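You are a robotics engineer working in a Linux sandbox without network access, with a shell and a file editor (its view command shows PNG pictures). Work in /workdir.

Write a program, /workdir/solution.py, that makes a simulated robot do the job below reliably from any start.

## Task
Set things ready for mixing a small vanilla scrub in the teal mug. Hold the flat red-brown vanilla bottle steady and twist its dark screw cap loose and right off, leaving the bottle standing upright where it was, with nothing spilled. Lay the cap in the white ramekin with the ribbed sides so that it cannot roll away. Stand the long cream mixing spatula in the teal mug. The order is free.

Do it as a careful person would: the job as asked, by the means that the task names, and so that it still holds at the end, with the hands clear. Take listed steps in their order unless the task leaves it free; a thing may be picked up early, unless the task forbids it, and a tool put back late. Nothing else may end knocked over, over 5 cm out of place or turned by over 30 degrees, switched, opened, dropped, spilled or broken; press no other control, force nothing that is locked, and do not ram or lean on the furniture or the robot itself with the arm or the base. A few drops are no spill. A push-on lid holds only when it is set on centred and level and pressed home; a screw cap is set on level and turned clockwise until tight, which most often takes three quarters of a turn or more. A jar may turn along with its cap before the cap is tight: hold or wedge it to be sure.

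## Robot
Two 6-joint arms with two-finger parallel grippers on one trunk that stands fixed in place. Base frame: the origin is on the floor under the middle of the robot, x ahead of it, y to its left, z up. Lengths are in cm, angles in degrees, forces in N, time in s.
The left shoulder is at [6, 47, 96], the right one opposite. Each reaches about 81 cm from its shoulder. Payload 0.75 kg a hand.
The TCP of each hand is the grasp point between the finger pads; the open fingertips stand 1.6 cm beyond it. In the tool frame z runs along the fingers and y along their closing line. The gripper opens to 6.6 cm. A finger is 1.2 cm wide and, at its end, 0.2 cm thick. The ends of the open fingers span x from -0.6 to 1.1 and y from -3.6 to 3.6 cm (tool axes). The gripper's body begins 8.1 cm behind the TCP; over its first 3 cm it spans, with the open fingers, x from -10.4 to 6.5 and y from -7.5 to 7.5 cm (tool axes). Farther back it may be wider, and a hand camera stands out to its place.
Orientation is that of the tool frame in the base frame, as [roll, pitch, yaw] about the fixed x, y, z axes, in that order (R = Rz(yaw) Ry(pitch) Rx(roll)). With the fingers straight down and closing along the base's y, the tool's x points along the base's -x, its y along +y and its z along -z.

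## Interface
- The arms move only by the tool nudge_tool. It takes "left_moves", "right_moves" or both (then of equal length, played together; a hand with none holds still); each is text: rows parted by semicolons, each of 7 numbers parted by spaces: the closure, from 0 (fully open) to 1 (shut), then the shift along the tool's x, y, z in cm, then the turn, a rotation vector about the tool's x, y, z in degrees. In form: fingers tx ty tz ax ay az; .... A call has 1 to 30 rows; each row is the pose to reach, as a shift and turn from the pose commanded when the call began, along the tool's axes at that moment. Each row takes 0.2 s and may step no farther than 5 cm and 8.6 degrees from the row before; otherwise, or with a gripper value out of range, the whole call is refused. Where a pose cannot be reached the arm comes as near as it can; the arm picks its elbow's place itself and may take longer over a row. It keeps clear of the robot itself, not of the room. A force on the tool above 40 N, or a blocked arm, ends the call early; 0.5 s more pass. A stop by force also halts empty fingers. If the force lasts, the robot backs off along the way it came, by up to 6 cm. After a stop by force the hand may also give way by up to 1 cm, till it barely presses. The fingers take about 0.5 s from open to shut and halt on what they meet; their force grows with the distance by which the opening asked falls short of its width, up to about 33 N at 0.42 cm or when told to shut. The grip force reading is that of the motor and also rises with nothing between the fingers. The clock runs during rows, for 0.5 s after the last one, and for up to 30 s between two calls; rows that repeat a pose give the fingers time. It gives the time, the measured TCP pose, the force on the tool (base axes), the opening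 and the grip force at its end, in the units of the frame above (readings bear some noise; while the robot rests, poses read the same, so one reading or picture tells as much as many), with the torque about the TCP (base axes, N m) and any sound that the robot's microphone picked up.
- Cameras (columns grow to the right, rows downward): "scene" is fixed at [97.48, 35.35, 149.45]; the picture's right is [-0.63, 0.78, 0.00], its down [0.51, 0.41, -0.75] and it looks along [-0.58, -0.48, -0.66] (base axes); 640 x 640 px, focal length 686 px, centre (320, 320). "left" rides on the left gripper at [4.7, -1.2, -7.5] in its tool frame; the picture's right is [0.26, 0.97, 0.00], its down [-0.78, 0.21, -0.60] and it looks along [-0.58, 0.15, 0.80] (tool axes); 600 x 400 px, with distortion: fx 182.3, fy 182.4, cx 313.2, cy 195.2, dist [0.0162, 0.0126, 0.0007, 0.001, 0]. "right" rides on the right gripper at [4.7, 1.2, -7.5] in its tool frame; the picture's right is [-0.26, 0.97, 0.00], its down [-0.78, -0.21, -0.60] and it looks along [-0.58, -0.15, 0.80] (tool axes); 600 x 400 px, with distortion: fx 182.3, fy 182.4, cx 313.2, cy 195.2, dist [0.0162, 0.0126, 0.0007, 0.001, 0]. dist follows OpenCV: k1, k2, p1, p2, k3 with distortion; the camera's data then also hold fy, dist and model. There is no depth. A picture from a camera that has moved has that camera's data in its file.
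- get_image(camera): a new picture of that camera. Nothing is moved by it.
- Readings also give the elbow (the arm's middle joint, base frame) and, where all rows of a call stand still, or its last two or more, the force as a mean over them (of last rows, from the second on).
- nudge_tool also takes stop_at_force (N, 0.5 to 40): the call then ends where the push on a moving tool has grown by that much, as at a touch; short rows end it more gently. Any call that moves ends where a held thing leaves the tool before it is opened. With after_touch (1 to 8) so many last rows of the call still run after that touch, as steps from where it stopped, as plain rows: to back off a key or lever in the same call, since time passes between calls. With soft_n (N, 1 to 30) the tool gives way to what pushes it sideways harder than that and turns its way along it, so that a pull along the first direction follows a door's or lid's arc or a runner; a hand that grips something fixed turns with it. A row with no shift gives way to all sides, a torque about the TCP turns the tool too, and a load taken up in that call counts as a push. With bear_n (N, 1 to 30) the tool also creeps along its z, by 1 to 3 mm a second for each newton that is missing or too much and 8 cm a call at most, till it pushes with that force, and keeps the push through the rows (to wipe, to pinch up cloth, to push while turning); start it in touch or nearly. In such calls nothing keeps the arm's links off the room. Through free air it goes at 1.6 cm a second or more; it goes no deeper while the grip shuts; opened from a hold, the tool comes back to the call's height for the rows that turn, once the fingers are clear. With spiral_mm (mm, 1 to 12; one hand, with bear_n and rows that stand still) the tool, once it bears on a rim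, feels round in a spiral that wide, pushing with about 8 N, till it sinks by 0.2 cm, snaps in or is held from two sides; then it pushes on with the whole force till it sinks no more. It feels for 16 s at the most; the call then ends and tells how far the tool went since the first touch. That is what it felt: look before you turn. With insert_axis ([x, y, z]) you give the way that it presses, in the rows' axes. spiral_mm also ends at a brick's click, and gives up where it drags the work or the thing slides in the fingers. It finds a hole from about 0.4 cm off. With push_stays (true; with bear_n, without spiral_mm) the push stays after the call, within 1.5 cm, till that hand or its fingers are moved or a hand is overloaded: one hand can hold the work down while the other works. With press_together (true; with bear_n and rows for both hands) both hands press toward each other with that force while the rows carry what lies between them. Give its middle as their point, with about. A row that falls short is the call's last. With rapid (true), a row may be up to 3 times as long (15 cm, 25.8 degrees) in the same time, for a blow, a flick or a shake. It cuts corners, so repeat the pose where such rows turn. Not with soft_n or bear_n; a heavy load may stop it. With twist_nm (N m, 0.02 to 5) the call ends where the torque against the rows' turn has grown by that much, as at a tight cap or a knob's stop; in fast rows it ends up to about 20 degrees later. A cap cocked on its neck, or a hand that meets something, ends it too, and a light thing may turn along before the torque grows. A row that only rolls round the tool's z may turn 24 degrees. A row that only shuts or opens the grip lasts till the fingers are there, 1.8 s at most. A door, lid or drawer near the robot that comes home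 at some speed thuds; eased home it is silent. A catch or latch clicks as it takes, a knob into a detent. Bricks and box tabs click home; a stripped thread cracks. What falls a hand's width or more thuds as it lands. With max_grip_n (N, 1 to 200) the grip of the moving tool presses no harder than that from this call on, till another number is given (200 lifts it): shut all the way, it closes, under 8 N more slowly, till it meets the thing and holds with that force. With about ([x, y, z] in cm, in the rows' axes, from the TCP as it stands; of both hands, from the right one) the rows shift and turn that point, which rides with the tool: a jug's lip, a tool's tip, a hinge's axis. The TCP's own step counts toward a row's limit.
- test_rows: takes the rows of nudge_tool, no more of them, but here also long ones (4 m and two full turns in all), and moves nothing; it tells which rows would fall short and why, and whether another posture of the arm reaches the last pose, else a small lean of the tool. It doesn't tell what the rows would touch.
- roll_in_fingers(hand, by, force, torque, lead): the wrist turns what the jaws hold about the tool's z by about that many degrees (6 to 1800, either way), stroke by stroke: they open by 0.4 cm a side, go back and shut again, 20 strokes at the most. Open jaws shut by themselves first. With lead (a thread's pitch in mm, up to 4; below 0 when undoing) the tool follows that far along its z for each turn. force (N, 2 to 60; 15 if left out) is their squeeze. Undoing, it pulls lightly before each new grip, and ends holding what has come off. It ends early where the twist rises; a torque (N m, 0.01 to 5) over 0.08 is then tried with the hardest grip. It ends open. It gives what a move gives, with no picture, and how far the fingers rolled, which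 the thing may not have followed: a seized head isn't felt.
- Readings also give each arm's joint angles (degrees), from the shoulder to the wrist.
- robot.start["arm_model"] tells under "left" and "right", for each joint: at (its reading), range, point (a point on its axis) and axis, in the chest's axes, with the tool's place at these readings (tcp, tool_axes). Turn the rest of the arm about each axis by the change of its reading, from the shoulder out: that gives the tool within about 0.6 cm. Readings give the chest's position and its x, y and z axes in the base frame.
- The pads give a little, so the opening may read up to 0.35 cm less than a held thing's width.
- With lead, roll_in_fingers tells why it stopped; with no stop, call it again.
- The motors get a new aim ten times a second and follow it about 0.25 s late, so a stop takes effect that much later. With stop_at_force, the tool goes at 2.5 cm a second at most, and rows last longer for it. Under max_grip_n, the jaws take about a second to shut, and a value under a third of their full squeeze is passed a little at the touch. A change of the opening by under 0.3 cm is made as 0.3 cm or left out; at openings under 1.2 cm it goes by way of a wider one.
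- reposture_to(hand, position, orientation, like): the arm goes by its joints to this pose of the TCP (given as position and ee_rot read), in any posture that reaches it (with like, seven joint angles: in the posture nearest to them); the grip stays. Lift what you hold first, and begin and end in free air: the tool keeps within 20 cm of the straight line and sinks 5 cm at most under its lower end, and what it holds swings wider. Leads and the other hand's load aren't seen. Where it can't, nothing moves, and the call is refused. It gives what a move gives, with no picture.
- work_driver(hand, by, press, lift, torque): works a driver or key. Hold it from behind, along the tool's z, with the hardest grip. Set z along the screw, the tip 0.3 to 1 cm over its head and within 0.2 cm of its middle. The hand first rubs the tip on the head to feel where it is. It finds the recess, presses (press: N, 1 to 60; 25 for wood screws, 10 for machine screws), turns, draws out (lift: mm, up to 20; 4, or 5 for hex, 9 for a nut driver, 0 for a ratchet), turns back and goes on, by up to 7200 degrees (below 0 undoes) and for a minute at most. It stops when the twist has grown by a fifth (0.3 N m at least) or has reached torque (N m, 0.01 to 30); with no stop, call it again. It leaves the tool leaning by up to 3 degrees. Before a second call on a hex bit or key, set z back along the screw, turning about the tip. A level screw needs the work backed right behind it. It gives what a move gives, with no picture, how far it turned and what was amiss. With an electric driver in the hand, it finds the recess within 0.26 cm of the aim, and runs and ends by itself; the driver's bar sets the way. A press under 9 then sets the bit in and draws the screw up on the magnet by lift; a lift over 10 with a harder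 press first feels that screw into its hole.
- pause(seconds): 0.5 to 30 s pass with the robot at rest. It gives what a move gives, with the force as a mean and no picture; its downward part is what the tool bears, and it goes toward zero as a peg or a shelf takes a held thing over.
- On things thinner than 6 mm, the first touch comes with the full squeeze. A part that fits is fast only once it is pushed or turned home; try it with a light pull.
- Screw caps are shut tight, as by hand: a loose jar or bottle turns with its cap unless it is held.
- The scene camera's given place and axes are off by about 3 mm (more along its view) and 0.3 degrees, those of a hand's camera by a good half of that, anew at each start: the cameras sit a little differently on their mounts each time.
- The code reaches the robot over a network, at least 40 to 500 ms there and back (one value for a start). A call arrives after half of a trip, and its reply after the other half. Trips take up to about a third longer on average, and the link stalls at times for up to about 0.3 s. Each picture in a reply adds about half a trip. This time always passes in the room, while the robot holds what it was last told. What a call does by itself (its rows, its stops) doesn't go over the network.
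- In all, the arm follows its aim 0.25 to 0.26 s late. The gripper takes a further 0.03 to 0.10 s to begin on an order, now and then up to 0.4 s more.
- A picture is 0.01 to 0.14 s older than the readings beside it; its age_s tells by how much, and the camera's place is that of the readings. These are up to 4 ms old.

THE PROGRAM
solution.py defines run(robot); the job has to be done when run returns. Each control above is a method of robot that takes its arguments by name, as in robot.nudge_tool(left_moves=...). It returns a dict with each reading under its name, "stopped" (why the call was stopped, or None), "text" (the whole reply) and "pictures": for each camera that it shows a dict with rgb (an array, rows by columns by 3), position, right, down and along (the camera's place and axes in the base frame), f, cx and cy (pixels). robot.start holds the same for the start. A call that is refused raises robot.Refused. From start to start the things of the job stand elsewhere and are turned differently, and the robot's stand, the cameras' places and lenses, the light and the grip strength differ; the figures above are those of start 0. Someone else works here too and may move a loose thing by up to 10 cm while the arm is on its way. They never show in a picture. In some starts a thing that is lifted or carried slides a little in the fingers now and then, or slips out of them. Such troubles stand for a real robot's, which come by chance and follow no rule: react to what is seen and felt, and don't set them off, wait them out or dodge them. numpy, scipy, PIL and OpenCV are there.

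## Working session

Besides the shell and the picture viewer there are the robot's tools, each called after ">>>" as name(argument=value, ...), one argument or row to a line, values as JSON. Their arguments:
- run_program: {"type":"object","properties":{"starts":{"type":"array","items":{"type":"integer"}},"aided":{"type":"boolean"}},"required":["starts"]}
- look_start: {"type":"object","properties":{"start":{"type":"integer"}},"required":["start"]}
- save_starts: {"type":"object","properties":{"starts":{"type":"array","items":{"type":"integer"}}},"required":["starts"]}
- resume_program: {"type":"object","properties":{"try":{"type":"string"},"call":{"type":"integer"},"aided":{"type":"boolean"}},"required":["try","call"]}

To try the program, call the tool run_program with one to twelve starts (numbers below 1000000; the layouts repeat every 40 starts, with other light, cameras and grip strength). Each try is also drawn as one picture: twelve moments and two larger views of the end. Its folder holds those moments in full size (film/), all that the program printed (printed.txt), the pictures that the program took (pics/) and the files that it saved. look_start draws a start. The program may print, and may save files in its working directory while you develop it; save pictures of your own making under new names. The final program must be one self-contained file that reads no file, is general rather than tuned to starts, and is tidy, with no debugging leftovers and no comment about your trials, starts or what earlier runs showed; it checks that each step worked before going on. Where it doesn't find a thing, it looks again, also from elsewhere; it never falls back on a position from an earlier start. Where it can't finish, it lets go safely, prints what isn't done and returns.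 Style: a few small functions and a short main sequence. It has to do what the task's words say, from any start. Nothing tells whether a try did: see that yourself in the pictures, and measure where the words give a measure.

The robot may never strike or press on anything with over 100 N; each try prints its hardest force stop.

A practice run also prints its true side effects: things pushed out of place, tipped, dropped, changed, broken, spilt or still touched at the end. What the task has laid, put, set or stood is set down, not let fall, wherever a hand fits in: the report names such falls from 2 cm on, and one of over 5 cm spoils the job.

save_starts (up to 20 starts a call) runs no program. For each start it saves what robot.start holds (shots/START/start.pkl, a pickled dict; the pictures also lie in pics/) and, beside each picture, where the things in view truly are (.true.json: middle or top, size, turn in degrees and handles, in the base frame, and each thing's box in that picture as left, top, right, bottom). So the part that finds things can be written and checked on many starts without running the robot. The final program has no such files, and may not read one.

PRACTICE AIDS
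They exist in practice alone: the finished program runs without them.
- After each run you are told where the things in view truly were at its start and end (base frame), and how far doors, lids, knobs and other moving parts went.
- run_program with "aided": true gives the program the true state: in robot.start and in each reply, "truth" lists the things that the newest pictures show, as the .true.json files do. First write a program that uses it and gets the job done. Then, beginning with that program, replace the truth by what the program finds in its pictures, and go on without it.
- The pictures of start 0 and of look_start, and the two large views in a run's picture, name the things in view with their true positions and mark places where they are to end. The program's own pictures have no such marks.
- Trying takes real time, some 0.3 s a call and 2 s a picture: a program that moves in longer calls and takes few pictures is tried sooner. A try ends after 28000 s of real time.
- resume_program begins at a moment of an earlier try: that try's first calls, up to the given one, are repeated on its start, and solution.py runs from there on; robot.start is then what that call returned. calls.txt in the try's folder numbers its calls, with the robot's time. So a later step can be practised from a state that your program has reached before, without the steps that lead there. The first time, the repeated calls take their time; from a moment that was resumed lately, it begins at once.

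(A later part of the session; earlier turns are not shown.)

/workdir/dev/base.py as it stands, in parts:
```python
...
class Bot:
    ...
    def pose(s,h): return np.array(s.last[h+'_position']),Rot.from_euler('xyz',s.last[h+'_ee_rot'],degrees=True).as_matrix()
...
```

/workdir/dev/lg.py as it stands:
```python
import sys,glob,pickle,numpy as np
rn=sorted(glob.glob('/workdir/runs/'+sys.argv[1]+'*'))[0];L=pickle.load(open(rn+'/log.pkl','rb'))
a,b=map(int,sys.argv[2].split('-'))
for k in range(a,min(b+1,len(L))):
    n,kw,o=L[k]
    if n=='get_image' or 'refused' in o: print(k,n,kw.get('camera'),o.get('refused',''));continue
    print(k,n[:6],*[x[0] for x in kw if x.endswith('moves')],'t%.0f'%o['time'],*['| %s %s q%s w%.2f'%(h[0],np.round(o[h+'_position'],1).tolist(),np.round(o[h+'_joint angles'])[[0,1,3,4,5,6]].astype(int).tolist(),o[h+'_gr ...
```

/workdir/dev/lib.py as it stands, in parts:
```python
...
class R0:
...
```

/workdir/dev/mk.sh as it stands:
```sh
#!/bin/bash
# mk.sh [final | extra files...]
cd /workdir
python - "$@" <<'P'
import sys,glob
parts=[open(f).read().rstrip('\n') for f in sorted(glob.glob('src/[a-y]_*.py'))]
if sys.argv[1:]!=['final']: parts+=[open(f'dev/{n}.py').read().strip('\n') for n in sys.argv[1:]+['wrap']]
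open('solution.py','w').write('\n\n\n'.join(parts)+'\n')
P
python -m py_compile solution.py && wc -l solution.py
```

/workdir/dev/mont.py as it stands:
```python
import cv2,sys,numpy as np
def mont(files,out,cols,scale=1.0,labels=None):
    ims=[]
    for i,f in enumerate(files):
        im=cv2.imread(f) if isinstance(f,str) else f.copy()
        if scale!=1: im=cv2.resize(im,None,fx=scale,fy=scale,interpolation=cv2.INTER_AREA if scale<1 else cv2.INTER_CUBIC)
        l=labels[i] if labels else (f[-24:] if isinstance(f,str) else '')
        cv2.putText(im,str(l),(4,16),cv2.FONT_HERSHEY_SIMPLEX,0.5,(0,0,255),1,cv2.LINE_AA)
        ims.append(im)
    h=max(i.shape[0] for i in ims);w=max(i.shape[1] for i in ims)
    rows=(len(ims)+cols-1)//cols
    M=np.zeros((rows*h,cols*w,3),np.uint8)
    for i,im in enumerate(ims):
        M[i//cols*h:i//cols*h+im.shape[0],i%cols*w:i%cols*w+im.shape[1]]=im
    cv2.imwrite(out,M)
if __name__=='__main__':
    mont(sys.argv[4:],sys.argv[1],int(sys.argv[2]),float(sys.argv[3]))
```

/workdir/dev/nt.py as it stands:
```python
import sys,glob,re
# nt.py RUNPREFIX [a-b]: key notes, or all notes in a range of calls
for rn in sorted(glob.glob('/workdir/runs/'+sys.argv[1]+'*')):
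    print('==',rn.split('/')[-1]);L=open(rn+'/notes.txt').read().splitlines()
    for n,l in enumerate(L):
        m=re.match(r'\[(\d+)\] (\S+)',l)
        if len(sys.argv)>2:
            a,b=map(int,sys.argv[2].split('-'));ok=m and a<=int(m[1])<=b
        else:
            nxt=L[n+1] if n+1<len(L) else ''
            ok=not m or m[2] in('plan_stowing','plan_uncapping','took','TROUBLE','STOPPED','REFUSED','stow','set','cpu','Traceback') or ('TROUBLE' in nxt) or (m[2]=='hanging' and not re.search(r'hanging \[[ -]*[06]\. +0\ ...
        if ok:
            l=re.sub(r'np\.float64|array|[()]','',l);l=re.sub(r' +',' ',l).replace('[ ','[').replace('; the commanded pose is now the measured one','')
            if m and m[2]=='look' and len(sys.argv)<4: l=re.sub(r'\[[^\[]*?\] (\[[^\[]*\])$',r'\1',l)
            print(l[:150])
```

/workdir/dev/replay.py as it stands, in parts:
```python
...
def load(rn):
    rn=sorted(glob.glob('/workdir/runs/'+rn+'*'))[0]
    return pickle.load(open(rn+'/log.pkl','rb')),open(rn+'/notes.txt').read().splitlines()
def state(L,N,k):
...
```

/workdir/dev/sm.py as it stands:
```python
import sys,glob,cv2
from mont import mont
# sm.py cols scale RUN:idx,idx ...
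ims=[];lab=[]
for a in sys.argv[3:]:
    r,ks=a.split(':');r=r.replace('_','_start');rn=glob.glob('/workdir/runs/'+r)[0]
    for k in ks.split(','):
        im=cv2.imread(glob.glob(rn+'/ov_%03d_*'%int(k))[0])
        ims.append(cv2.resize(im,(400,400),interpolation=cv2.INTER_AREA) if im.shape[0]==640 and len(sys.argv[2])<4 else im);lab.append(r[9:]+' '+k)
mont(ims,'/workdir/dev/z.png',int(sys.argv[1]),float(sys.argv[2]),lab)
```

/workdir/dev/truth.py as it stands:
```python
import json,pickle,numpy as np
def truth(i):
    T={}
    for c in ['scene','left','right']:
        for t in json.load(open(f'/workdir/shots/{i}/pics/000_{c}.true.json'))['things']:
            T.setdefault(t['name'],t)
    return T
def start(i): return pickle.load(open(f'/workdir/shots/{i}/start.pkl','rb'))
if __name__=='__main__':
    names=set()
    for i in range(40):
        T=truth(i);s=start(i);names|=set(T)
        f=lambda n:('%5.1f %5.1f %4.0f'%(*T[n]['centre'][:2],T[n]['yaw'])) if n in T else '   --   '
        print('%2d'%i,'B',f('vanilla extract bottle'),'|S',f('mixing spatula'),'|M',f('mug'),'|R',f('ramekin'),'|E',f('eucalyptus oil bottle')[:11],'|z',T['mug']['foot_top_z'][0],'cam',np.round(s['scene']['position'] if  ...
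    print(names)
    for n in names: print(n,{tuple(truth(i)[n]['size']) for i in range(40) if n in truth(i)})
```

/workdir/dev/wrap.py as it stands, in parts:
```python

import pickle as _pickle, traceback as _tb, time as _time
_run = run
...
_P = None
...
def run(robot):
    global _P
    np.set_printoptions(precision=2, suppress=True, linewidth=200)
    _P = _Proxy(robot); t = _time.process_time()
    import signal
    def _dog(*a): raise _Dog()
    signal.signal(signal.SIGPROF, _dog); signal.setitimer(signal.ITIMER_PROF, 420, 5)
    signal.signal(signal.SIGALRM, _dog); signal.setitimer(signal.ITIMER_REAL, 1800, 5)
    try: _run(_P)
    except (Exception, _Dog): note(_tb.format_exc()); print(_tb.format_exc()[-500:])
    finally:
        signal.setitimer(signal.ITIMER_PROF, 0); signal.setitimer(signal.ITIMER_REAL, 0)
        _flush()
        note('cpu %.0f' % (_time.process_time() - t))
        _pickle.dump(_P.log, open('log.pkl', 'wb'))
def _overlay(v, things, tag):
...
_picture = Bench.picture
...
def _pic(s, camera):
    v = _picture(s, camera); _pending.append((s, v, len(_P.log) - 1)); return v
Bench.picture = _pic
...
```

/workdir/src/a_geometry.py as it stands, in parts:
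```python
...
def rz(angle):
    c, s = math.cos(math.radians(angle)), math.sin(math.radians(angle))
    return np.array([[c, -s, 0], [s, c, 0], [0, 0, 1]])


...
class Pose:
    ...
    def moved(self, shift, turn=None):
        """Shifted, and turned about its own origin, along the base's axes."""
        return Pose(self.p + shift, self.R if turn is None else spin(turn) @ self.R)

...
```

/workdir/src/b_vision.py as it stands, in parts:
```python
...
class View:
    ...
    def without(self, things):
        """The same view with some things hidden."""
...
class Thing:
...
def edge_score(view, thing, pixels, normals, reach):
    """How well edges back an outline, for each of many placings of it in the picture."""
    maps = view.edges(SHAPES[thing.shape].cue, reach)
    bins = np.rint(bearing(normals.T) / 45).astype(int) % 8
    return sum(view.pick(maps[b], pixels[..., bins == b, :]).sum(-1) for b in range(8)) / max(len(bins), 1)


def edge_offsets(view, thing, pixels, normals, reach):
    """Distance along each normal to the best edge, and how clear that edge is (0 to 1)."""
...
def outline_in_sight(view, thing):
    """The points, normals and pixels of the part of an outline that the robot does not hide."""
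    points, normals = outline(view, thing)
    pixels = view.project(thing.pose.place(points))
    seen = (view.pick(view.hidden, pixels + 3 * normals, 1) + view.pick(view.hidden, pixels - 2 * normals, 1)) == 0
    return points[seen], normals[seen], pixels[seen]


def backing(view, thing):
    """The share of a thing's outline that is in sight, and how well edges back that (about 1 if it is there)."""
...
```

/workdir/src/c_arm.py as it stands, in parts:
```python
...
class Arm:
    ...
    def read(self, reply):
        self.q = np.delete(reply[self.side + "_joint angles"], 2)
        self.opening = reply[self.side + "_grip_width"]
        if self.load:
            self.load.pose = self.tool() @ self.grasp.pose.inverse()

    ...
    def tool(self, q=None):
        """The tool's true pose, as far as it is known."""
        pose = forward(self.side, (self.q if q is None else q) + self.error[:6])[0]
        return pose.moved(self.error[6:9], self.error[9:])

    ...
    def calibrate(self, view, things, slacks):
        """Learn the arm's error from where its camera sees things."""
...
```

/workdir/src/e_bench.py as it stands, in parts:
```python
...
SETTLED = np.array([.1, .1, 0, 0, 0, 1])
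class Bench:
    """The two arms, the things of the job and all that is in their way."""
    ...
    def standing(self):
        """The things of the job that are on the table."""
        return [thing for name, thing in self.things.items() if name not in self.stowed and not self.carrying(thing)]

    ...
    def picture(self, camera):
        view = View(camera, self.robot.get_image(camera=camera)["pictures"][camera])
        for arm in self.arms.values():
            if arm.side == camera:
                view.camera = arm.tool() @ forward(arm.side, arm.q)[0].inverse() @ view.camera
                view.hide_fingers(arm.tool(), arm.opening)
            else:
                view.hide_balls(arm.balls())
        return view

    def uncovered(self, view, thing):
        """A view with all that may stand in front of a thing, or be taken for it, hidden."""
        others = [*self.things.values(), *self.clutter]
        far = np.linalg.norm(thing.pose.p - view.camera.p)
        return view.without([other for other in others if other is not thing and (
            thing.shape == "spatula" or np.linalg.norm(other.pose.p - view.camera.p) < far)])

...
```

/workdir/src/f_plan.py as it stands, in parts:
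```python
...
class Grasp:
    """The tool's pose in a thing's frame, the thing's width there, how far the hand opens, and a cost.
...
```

View /workdir/dev/z.png

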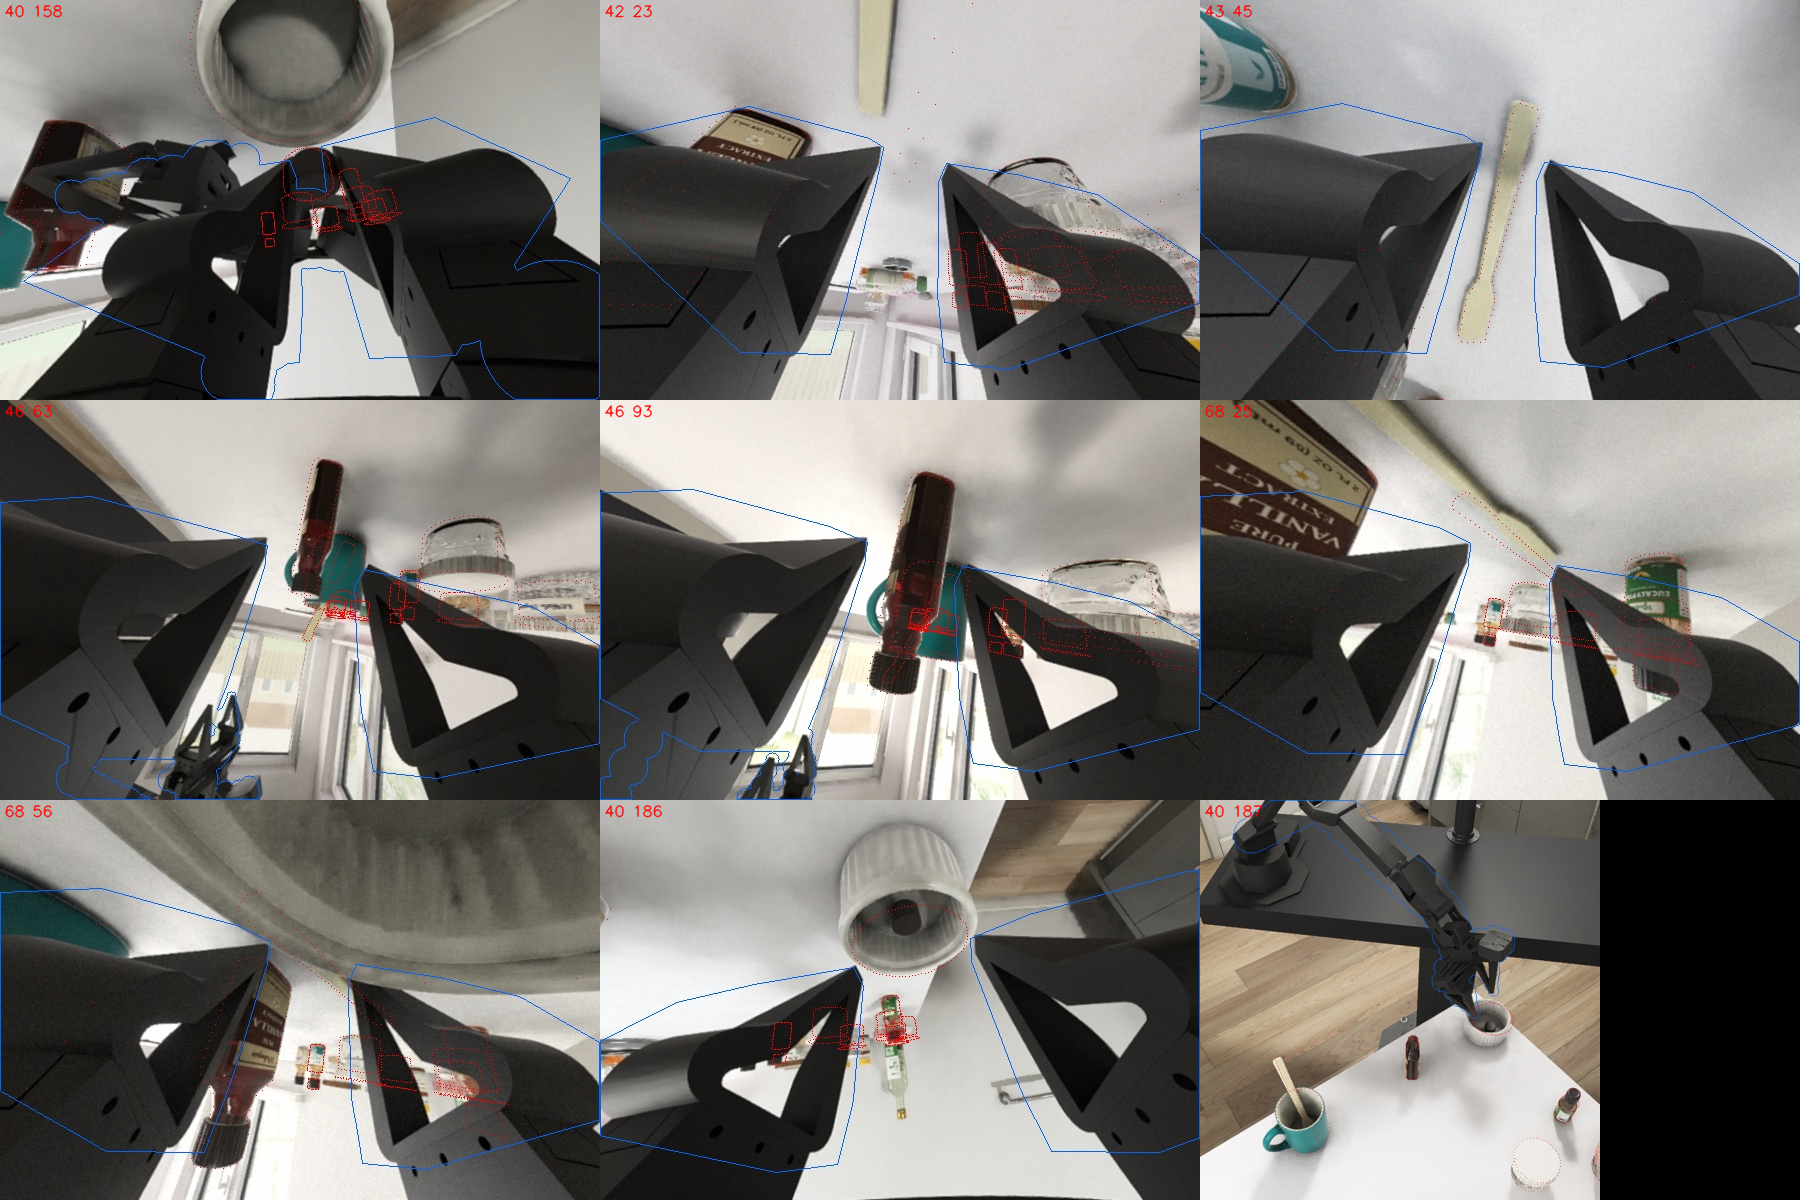

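```bash
cd /workdir/dev; ls ../runs/019_start40 | grep -v ^ov_; cat >> wrap.py <<'E'
_snaps = {}
def _snap(b):
    T = lambda t: t and (t.shape, t.pose.p.copy(), t.pose.R.copy())
    f = sys._getframe(2); tg = f.f_locals.get('target')
    _snaps[len(_P.log) - 1] = dict(
        who=f.f_code.co_name, target=next((n for n, t in b.things.items() if t is tg), None), things={n: T(t) for n, t in b.things.items()},
        stowed=list(b.stowed), clutter=[T(t) for t in b.clutter], handle=T(b.handle), depth=b.depth, shapes=dict(b.shapes), tried=set(b.tried),
        arms={s: dict(error=a.error, doubt=a.doubt, q=a.q, opening=a.opening, closure=a.closure, command=a.command, load=next((n for n, t in b.things.items() if t is a.load), None),
                      grasp=a.grasp and (a.grasp.pose.p, a.grasp.pose.R, a.grasp.width, a.grasp.opening)) for s, a in b.arms.items()})
E
python - <<'E'
s=open('wrap.py').read()
s=s.replace("import pickle as _pickle,","import sys, pickle as _pickle,").replace("v = _picture(s, camera); _pending","v = _picture(s, camera); _snap(s); _pending").replace("_pickle.dump(_P.log, open('log.pkl', 'wb'))","_pickle.dump(_P.log, open('log.pkl', 'wb')); _pickle.dump(_snaps, open('snaps.pkl', 'wb'))")
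open('wrap.py','w').write(s)
E
cat > resnap.py <<'E'
import sys,glob,pickle,os,shutil,importlib
sys.path.insert(0,'/workdir')
for rn in sorted(glob.glob('/workdir/runs/'+sys.argv[1]+'*')):
    L=pickle.load(open(rn+'/log.pkl','rb'))
    class R:
        class Refused(Exception): pass
        start=L[0][2];k=0
        def __getattr__(s,name):
            def f(**kw):
                s.k+=1;n,_,o=L[s.k];assert n==name,(s.k,n,name)
                if 'refused' in o: raise R.Refused(o['refused'])
                return o
            return f
    shutil.rmtree('/tmp/rs',ignore_errors=True);os.makedirs('/tmp/rs');os.chdir('/tmp/rs')
    import solution;importlib.reload(solution);solution.run(R());shutil.copy('snaps.pkl',rn);print(rn,len(solution._P.log),len(L))
E
cat > snap.py <<'E'
from lib import *
import lib,functools
@functools.lru_cache(2)
def run_data(r):
    rn=glob.glob('/workdir/runs/'+r.replace('_','_start',1) if 'start' not in r else '/workdir/runs/'+r)[0]
    return pickle.load(open(rn+'/log.pkl','rb')),pickle.load(open(rn+'/snaps.pkl','rb'))
def runs(*pre): return [p.split('/')[-1] for x in pre for p in sorted(glob.glob('/workdir/runs/'+x+'*'))]
def bench_at(r,k):
    L,S=run_data(r);k0=max(j for j in S if j<=k);s=S[k0];b=Bench(R0(L[0][2]));T=lambda t:t and Thing(t[0],Pose(t[1],t[2]))
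    b.things={n:T(t) for n,t in s['things'].items()};b.stowed={n:b.things[n] for n in s['stowed'] if n in b.things};b.clutter=[T(t) for t in s['clutter']]
    b.handle,b.depth,b.shapes,b.tried=T(s['handle']),s['depth'],dict(s['shapes']),set(s['tried'])
    for h,a in b.arms.items():
        d=s['arms'][h];a.error,a.doubt,a.q,a.opening,a.closure,a.command=(d[n] for n in('error','doubt','q','opening','closure','command'))
        a.load=b.things.get(d['load']);a.grasp=d['grasp'] and Grasp(Pose(*d['grasp'][:2]),*d['grasp'][2:],0)
    class R:
        j=k0
        def get_image(s,camera):
            while not(L[s.j][0]=='get_image' and L[s.j][1]['camera']==camera): s.j+=1
            return L[s.j][2]
    b.robot=R();return b,s
def truth_at(r,k):
    L,S=run_data(r)
    return {t['name']:t for t in next(o['truth'] for n,_,o in L[k::-1] if 'truth' in o)}
E
cd ..; bash dev/mk.sh; cd dev; time python resnap.py 019
```

```text
calls.txt
film
film.png
log.pkl
notes.txt
pics
printed.txt
solution.py
1552 solution.py
== 019_start40
[17] plan_stowing 85.0 spatula 'left', -4.0, 0.0, None, [7., -13., -118.]
[30] took spatula 1.13 [0.06 -0.05 -0.4 -0.29 0.02 0.19]
[34] put_in inf [56. 5. 76.28]
[45] set [0.19 -0.06 -0.27 -0.17 -0.62 0.05] 1.13
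[50] plan_stowing 19.0 spatula 'right', -8.0, 40.0, None, None
[65] took spatula 1.3 [0.01 0.28 0.22 0.43 -0.66 0.13]
[69] hanging [0. -1.] [2035. 82. 1032.] [1938. 83. 1238.]
[78] hanging [6. -1.] [2482. -45. 600.] [2812. -47. 597.]
[81] stow [0.04 0.06 0.09 0.01 -0.14 0.12]
[90] plan_uncapping 29.1 'left', 4.6, 75.0, [0., 0., 0.], True
[102] took capped 4.54 [-0.01 0.07 0.01 0.41 -0.21 -0.32]
[158] look right ramekin 0.71 0.26 [38.71 10.81 76. ]
[158] TROUBLE the ramekin is no longer where it was
[180] stow [-0.2 -0.05 -0.3 -0.46 0.16 0.4 ]
[187] cap_in scene 0.7899008
[187] TROUBLE the cap is not seen in the ramekin
[208] cpu 24
== 019_start42
[17] plan_stowing 13.5 spatula 'left', -3.0, 20.0, None, None
[23] look left spatula 0.24 0.00 [50.11 19.08 76. ]
[23] TROUBLE the spatula is no longer where it was
[43] plan_stowing 6.6 spatula 'left', -4.0, 0.0, None, None
[56] took spatula 1.16 [0.14 -0.19 -0.18 -0.25 -0.72 0. ]
[71] stow [-0.15 -0.03 -0.27 0.25 0.1 -0.3 ]
[80] plan_uncapping 100.7 'right', 2.5, 42.0, [0., 0., 0.], True
[94] took capped 2.48 [0.17 -0.2 -0.1 -0.54 0.09 -0.06]
[95] TROUBLE no way to turn the cap
[117] plan_uncapping 83.4 'right', 2.5, 42.0, [0., 0., 0.], True
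[130] took capped 2.48 [0.07 0.08 0.07 0.49 -0.01 -0.11]
[131] TROUBLE no way to turn the cap
[135] cpu 39
== 019_start43
[17] TROUBLE cannot find the ramekin
[34] plan_stowing 43.5 spatula 'left', -5.0, 20.0, None, [-7., 0., 30.]
[45] look left spatula 1.00 0.25 [58.89 16.97 76. ]
[45] TROUBLE the spatula is no longer where it was
[67] plan_stowing 44.0 spatula 'left', -6.0, 20.0, None, None
[77] took spatula 1.28 [0.15 -0.09 -0.43 0.17 -0.35 0.04]
[78] STOPPED nudge_tool stopped in row 8 left hand: the held thing left the tool
[78] TROUBLE the left arm was stopped: stopped in row 8 left hand: the held thing left the tool
[81] STOPPED nudge_tool stopped in row 3 left hand: the force on the tool passed its limit at 40 N the readings are from after the stop
[81] cpu 28
== 019_start44
[17] plan_stowing 43.7 spatula 'left', -2.0, 30.0, None, [-9., -2., -0.]
[28] took spatula 1.01 [0.13 -0.08 -0.29 -0.08 -0.08 0.2 ]
[32] hanging [0. -2.] [877. 3320. -56.] [694. 7594. -108.]
[32] put_in inf [40. 21. 76.]
[39] set [0. -0.05 -0.19 -0.14 -0.01 -0.04] 1.01
[43] plan_stowing 10.1 spatula 'left', -6.0, 0.0, None, None
[54] took spatula 1.26 [-0.06 -0.08 -0.48 -0.15 0.14 -0.58]
[58] hanging [-6. 1.] [378. 5626. -181.] [643. 6274. -87.]
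[58] put_in inf [40. 21. 76.]
[64] set [-0.24 -0.01 -0.39 0.16 0.5 0.21] 1.26
[68] plan_stowing 10.1 spatula 'left', -6.0, 0.0, None, None
[79] took spatula 1.2 [-0. -0.09 -0.48 -0.24 -0.11 0.35]
[83] hanging [-12. 0.] [580. 5424. -205.] [509. 6125. -85.]
[83] put_in inf [40. 21. 76.]
[88] hanging [0. -1.] [342. 6017. -31.] [304. 6256. -3.]
[92] set [-0.06 0. -0.09 0.02 0.1 0.1 ] 1.2
[96] plan_stowing 10.1 spatula 'left', -6.0, 0.0, None, None
[107] took spatula 1.2 [-0.1 -0.03 -0.64 0.02 0.23 0.02]
[113] REFUSED reposture_to it found no way there; nothing moved
[125] stow [-0.01 -0.04 -0.19 0.2 0.22 0.09]
[136] plan_uncapping 120.5 'left', 4.6, 25.0, [-6., -3., -0.], False
[148] took capped 4.56 [0.15 -0.04 0.13 -0.22 -0.38 -0.13]
[153] set [0.12 -0.19 0.12 -0.22 -0.49 -0.28] 4.56
[159] plan_uncapping 17.3 'right', 2.5, 75.0, [0., 0., 0.], True
[177] took capped 2.48 [-0.03 0.05 -0.06 -0.34 -0.03 -0.13]
[236] stow [-0.06 0.02 -0.09 0.11 -0.13 -0.29]
[263] took bottle 4.56 [-0. 0.03 -0.08 0.26 0.17 0.09]
[268] set [-0.12 0.09 -0.1 0.35 0.34 -0.24] 4.56
[275] cpu 47
== 019_start46
[17] plan_stowing 26.3 spatula 'left', -3.0, 0.0, None, None
[29] took spatula 1.05 [-0.04 -0.1 -0.17 -0.24 -0.16 0.2 ]
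[35] REFUSED reposture_to it found no way there; nothing moved
[49] stow [0.1 -0.07 0.4 -0.04 -0.38 0.23]
[58] plan_uncapping 40.9 'left', 2.5, 42.0, [0., 0., 0.], True
[63] look left capped 1.00 0.30 [39.57 -0.55 76. ]
[63] TROUBLE the capped is no longer where it was
[84] plan_uncapping 40.7 'left', 2.5, 42.0, [0., 0., 0.], True
[93] look left capped 1.00 0.30 [39.5 -0.41 76. ]
[93] TROUBLE the capped is no longer where it was
[114] plan_uncapping 40.6 'left', 2.5, 42.0, [0., 0., 0.], True
[126] took capped 2.48 [-0.06 -0. 0. -0.28 0.08 0.09]
[195] REFUSED nudge_tool row 1 steps farther than a row can; nothing moved
[195] TROUBLE row 1 steps farther than a row can; nothing moved
[197] STOPPED nudge_tool stopped in row 3 right hand: the force on the tool passed its limit at 40 N the readings are from after the stop hand on the 
[199] STOPPED nudge_tool stopped in row 6 left hand: the force on the tool passed its limit at 40 N the readings are from after the stop hand on the o
[199] cpu 22
== 019_start68
[17] plan_stowing 80.6 spatula 'left', -5.0, 40.0, -50.0, 5.0, None
[25] look left spatula 0.71 0.18 [59.09 10.27 76. ]
[25] TROUBLE the spatula is no longer where it was
[46] plan_stowing 87.5 spatula 'left', -4.0, 30.0, -50.0, 0.0, None
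[56] look left spatula 0.61 0.30 [51.65 3.92 76. ]
[56] TROUBLE the spatula is no longer where it was
[77] plan_stowing 86.0 spatula 'left', -4.0, 30.0, -50.0, 0.0, None
[89] took spatula 1.15 [0.38 -0.15 0.02 -0.42 -0.58 0.36]
[103] hanging [0. -2.] [1133. 3659. 145.] [974. 4914. 85.]
[109] REFUSED reposture_to it found no way there; nothing moved
[124] stow [0.16 -0.19 1.3 -1.09 -0.21 0.35]
[131] spatula_in 0.60319
[131] TROUBLE the spatula is not seen in the mug
[135] cpu 27
Trouble: the ramekin is no longer where it was
Trouble: the cap is not seen in the ramekin
Done.
/workdir/runs/019_start40 209 209
Trouble: the spatula is no longer where it was
Trouble: no way to turn the cap
Trouble: no way to turn the cap
Not done
/workdir/runs/019_start42 136 136
Trouble: cannot find the ramekin
Trouble: the spatula is no longer where it was
Trouble: the left arm was stopped: stopped in row 8 (left hand): the held thing left the tool; the commanded pose is now the measured one
Not done
/workdir/runs/019_start43 82 82
Done.
/workdir/runs/019_start44 276 276
Trouble: the capped is no longer where it was
Trouble: the capped is no longer where it was
Trouble: row 1 steps farther than a row can; nothing moved
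Not done
/workdir/runs/019_start46 200 200
Trouble: the spatula is no longer where it was
Trouble: the spatula is no longer where it was
Trouble: the spatula is not seen in the mug
Not done
/workdir/runs/019_start68 136 136
real	3m2.588s
user	2m56.354s
sys	0m5.849s
```

```bash
cd /workdir/dev; mv nt.py kn.py; rm -rf __pycache__/nt*; cat > r1.py <<'E'
from snap import *
rng=np.random.default_rng(0)
def scores(b,arm,t):
    view,things=b.picture(arm.side),b.standing()
    arm.calibrate(view.without(b.stowed.values()),things,[SETTLED*(3 if x is t else 1) for x in things]);view.camera=arm.tool()@arm.mount
    v=b.uncovered(view,t);P,N,U=outline_in_sight(v,t);seen,fine=backing(v,t)
    if len(P)<5: return seen,fine,0,0
    r=int(np.clip(.3*v.focal[0]/np.linalg.norm(t.pose.p-v.camera.p),3,7))
    o,c=edge_offsets(v,t,U,N,r+2)
    return seen,fine,edge_score(v,t,U,N,r),np.mean(c*np.exp(-.5*(o/r)**2))
R=[]
for r in runs(*sys.argv[1:]):
    L,S=run_data(r)
    for k,s in S.items():
        if s['target']:
            for d in (0,2.5,6):
                b,_=bench_at(r,k);t=b.things[s['target']];a=rng.uniform(0,360)
                t.pose=t.pose.moved(rz(a)@[d,0,0],[0,0,rng.normal()*d*3.])
                R.append((r[9:],k,t.shape,d,*scores(b,b.arms[L[k][1]['camera']],t)))
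pickle.dump(R,open('/tmp/R.pkl','wb'))
for sh in('spatula','capped','bottle','mug','ramekin'):
    for d in(0,2.5,6):
        X=[x for x in R if x[2]==sh and x[3]==d and x[4]>.15]
        if X: print(sh,d,len(X),*[np.percentile([x[j] for x in X],[0,10,25,50,75,90,100]) for j in(5,6,7)])
for x in R:
    if x[3]==0 and x[4]>.15 and x[5]<.45: print(x[:3],np.array(x[4:]))
E
time python r1.py 019
```

```text
spatula 0 39 [0.   0.33 0.56 0.75 0.97 1.02 1.04] [0.09 0.76 0.94 0.99 1.   1.   1.  ] [0.   0.69 0.8  0.95 0.98 0.99 0.99]
spatula 2.5 36 [0.   0.   0.   0.03 0.18 0.4  0.79] [0.   0.03 0.04 0.15 0.54 0.76 1.  ] [0.   0.   0.   0.06 0.37 0.65 0.91]
spatula 6 31 [0.   0.   0.   0.   0.06 0.19 0.32] [0.   0.   0.05 0.08 0.18 0.43 0.48] [0.   0.   0.   0.01 0.09 0.3  0.39]
capped 0 22 [0.3  0.4  0.53 0.69 0.83 0.89 0.95] [0.89 0.9  0.92 0.95 0.97 0.98 0.99] [0.69 0.76 0.8  0.86 0.89 0.93 0.98]
capped 2.5 22 [0.   0.01 0.02 0.06 0.33 0.68 0.92] [0.02 0.05 0.08 0.16 0.48 0.88 0.98] [0.01 0.02 0.03 0.08 0.4  0.8  0.96]
capped 6 22 [0.   0.   0.   0.01 0.06 0.11 0.26] [0.   0.   0.   0.06 0.12 0.24 0.34] [0.   0.   0.   0.02 0.09 0.19 0.28]
bottle 0 3 [0.39 0.41 0.43 0.47 0.58 0.65 0.7 ] [0.95 0.95 0.96 0.97 0.98 0.99 1.  ] [0.74 0.75 0.77 0.79 0.85 0.88 0.9 ]
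bottle 2.5 3 [0.03 0.03 0.03 0.03 0.13 0.19 0.23] [0.05 0.06 0.07 0.08 0.29 0.42 0.5 ] [0.05 0.05 0.05 0.06 0.21 0.31 0.37]
bottle 6 3 [0.01 0.02 0.02 0.04 0.05 0.06 0.07] [0.03 0.04 0.05 0.07 0.07 0.07 0.07] [0.01 0.02 0.03 0.04 0.07 0.08 0.09]
ramekin 0 3 [0.26 0.28 0.31 0.35 0.45 0.51 0.55] [0.59 0.63 0.68 0.76 0.81 0.85 0.87] [0.44 0.47 0.52 0.6  0.68 0.72 0.75]
ramekin 2.5 3 [0.05 0.05 0.06 0.06 0.11 0.15 0.17] [0.16 0.17 0.19 0.22 0.33 0.4  0.44] [0.09 0.1  0.1  0.11 0.23 0.3  0.34]
ramekin 6 1 [0.1 0.1 0.1 0.1 0.1 0.1 0.1] [0.14 0.14 0.14 0.14 0.14 0.14 0.14] [0.13 0.13 0.13 0.13 0.13 0.13 0.13]
('40', 158, 'ramekin') [0.71 0.26 0.59 0.44]
('40', 177, 'ramekin') [0.86 0.35 0.76 0.6 ]
('42', 23, 'spatula') [0.24 0.   0.09 0.  ]
('43', 45, 'spatula') [1.   0.25 1.   0.81]
('44', 22, 'spatula') [0.46 0.33 0.98 0.75]
('44', 257, 'bottle') [1.   0.39 0.95 0.74]
('46', 63, 'capped') [1.   0.3  0.92 0.69]
('46', 93, 'capped') [1.   0.3  0.92 0.8 ]
('46', 121, 'capped') [1.   0.39 0.91 0.75]
('68', 25, 'spatula') [0.71 0.18 0.47 0.33]
('68', 56, 'spatula') [0.61 0.3  0.68 0.52]
('68', 84, 'spatula') [0.7  0.43 0.92 0.73]
('68', 86, 'spatula') [0.59 0.35 0.67 0.57]
real	0m43.975s
user	0m38.421s
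sys	0m5.660s
```

```bash
cd /workdir/dev; python lg.py 019_start43 74-81; python kn.py 019_start43 74-81; python lg.py 019_start46 186-199; python kn.py 019_start46 180-195; python - <<'E'
from snap import *
for k in range(176,187): print(k,truth_at('019_40',k).get('ramekin',{}).get('centre'),truth_at('019_40',k).get('vanilla cap',{}).get('centre'),run_data('019_40')[0][k][0])
E
python sm.py 3 1 019_43:3,5,12 019_44:31,57,82
```

```text
74 nudge_ l t113 | l [62.3, 11.8, 79.1] q[30, 63, 41, 8, 54, -19] w3.59 | r [32.8, -30.3, 106.8] q[32, -8, 98, 0, 90, 0] w6.59 
75 get_image left 
76 nudge_ l t115 | l [62.6, 11.6, 78.4] q[30, 64, 39, 7, 54, -19] w3.59 | r [32.8, -30.3, 106.8] q[32, -8, 98, 0, 90, 0] w6.59 
77 nudge_ l t116 | l [62.6, 11.6, 78.4] q[30, 64, 39, 7, 54, -19] w1.28 | r [32.8, -30.3, 106.8] q[32, -8, 98, 0, 90, 0] w6.59 
78 nudge_ l t119 | l [62.3, 11.7, 88.0] q[30, 59, 31, 6, 68, -16] w0.00 | r [32.8, -30.4, 106.8] q[32, -8, 98, 0, 90, 0] w6.59 stopped in row 8 (left hand): the held thing left the tool; the commanded pose is now the measured one
79 nudge_ r t120 | l [62.3, 11.7, 88.0] q[30, 59, 31, 6, 68, -16] w0.00 | r [32.8, -30.4, 106.8] q[32, -8, 98, 0, 90, 0] w6.59 
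80 nudge_ l t122 | l [62.3, 11.7, 88.0] q[30, 59, 31, 6, 68, -16] w3.59 | r [32.8, -30.4, 106.8] q[32, -8, 98, 0, 90, 0] w6.59 
81 nudge_ l t123 | l [61.6, 12.2, 89.0] q[30, 57, 33, 6, 69, -16] w3.59 | r [32.7, -30.4, 106.8] q[32, -8, 98, 0, 90, 0] w6.59 stopped in row 3 (left hand): the force on the tool passed its limit at 40 N (the readings are from after the stop); the commanded pose is now the measured one
== 019_start43
[75] look left spatula 0.17 0.96 [58.86 16.95 76. ]
[76] at [0.18 -0.01 -0.37 0.13 -0.35 -0.03]
[77] took spatula 1.28 [0.15 -0.09 -0.43 0.17 -0.35 0.04]
[78] STOPPED nudge_tool stopped in row 8 left hand: the held thing left the tool
[78] TROUBLE the left arm was stopped: stopped in row 8 left hand: the held thing left the tool
[81] STOPPED nudge_tool stopped in row 3 left hand: the force on the tool passed its limit at 40 N the readings are from after the stop
[81] cpu 28
186 nudge_ r t213 | l [39.9, 1.7, 82.2] q[46, 36, 97, 69, 23, -96] w2.42 | r [40.1, 0.1, 86.6] q[47, 51, 49, 21, 77, -91] w2.17 
187 nudge_ r t215 | l [40.0, 1.9, 81.8] q[46, 36, 97, 69, 23, -96] w2.42 | r [40.3, 0.3, 86.2] q[47, 51, 50, 21, 76, -90] w2.17 
188 nudge_ r t215 | l [40.0, 2.0, 81.8] q[46, 36, 97, 69, 23, -96] w2.42 | r [40.3, 0.1, 86.0] q[47, 51, 50, 21, 75, -90] w3.74 
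189 nudge_ l t217 | l [40.0, 2.0, 81.7] q[46, 36, 97, 67, 23, -95] w2.42 | r [40.2, 0.1, 86.0] q[47, 50, 51, 21, 75, -90] w3.74 
190 nudge_ r t219 | l [40.1, 2.1, 81.7] q[45, 36, 97, 67, 24, -95] w2.42 | r [40.1, 0.2, 85.9] q[51, 40, 70, 12, 52, -39] w3.74 
191 nudge_ r t220 | l [40.1, 2.1, 81.7] q[45, 36, 97, 67, 24, -95] w2.42 | r [40.1, 0.2, 85.9] q[51, 40, 71, 12, 51, -38] w3.74 
192 nudge_ r t221 | l [40.0, 2.1, 81.7] q[45, 36, 97, 67, 24, -95] w2.42 | r [40.0, 0.2, 85.9] q[51, 40, 71, 12, 51, -38] w3.74 
193 nudge_ r t222 | l [40.0, 2.1, 81.7] q[45, 36, 97, 67, 24, -96] w2.42 | r [39.8, 0.3, 86.0] q[51, 40, 71, 12, 52, -39] w3.74 
194 nudge_ r t223 | l [40.0, 2.0, 81.7] q[45, 36, 97, 67, 24, -96] w2.42 | r [39.9, 0.2, 86.1] q[51, 40, 71, 12, 52, -39] w2.10 
195 nudge_tool None row 1 steps farther than a row can; nothing moved
196 nudge_ r t224 | l [40.0, 2.0, 81.7] q[45, 36, 97, 67, 24, -96] w2.42 | r [39.8, 0.3, 86.1] q[51, 40, 71, 12, 52, -39] w3.60 
197 nudge_ r t225 | l [40.0, 2.0, 81.7] q[45, 36, 97, 67, 24, -96] w2.42 | r [39.7, -0.3, 86.9] q[51, 38, 71, 12, 53, -39] w3.60 stopped in row 3 (right hand): the force on the tool passed its limit at 40 N (the readings are from after the stop) (hand on the other arm); the commanded pose is now the measured one
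198 nudge_ l t226 | l [39.9, 2.1, 81.7] q[45, 36, 97, 67, 24, -95] w3.92 | r [39.7, -0.3, 86.7] q[51, 39, 71, 12, 53, -39] w3.60 
199 nudge_ l t228 | l [38.9, 6.3, 83.4] q[42, 29, 104, 62, 28, -92] w3.92 | r [39.4, 0.6, 87.2] q[51, 39, 71, 13, 53, -39] w3.60 stopped in row 6 (left hand): the force on the tool passed its limit at 40 N (the readings are from after the stop) (hand on the other arm); the commanded pose is now the measured one
== 019_start46
[184] stroke 300.0 2.17 [0.04 -0.25 -0.35] ext [40.1, 0.1, 81.1] -79.0 cap [40.2, 0.1, 86.1] 165.0 pat [45.3, -11.5, 83.9] 78.0
[185] turned [0.24 -0.17 -0.34] [0.27 -0.09 -0.06] ext [40.2, 0.1, 81.1] -79.0 cap [40.2, 0.0, 86.1] -145.0 pat [45.3, -11.5, 83.9] 78.0
[186] pull 0.13 [-0.03 -0.29 0.47] 2.17 ext [40.0, -0.2, 81.5] -79.0 cap [40.1, -0.2, 86.5] -145.0 pat [45.3, -11.5, 83.9] 78.0
[194] stroke 350.0 2.1 [-0.05 -0.45 -0.64] ext [40.1, 0.3, 81.1] -81.0 cap [40.1, 0.2, 86.1] -145.0 pat [45.3, -11.5, 83.9] 78.0
[195] REFUSED nudge_tool row 1 steps farther than a row can; nothing moved
[195] TROUBLE row 1 steps farther than a row can; nothing moved
176 [39.0, 10.3, 78.3] [39.6, 10.5, 84.5] get_image
177 [39.0, 10.3, 78.3] [39.6, 10.6, 84.5] get_image
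178 [39.0, 10.3, 78.3] [39.6, 11.0, 84.5] nudge_tool
179 [39.0, 10.3, 78.3] [39.5, 11.0, 81.3] nudge_tool
180 [39.0, 10.3, 78.3] [39.4, 10.9, 79.1] nudge_tool
181 [39.0, 10.3, 78.3] [39.4, 10.9, 79.1] get_image
182 [39.0, 10.3, 78.3] [39.4, 10.9, 79.1] get_image
183 [38.9, 10.2, 78.3] [39.6, 11.0, 77.5] nudge_tool
184 [38.6, 9.5, 78.3] [39.2, 10.3, 77.5] nudge_tool
185 [38.6, 9.5, 78.3] [39.2, 10.3, 77.5] nudge_tool
186 [38.6, 9.5, 78.3] [39.2, 10.3, 77.5] get_image
```

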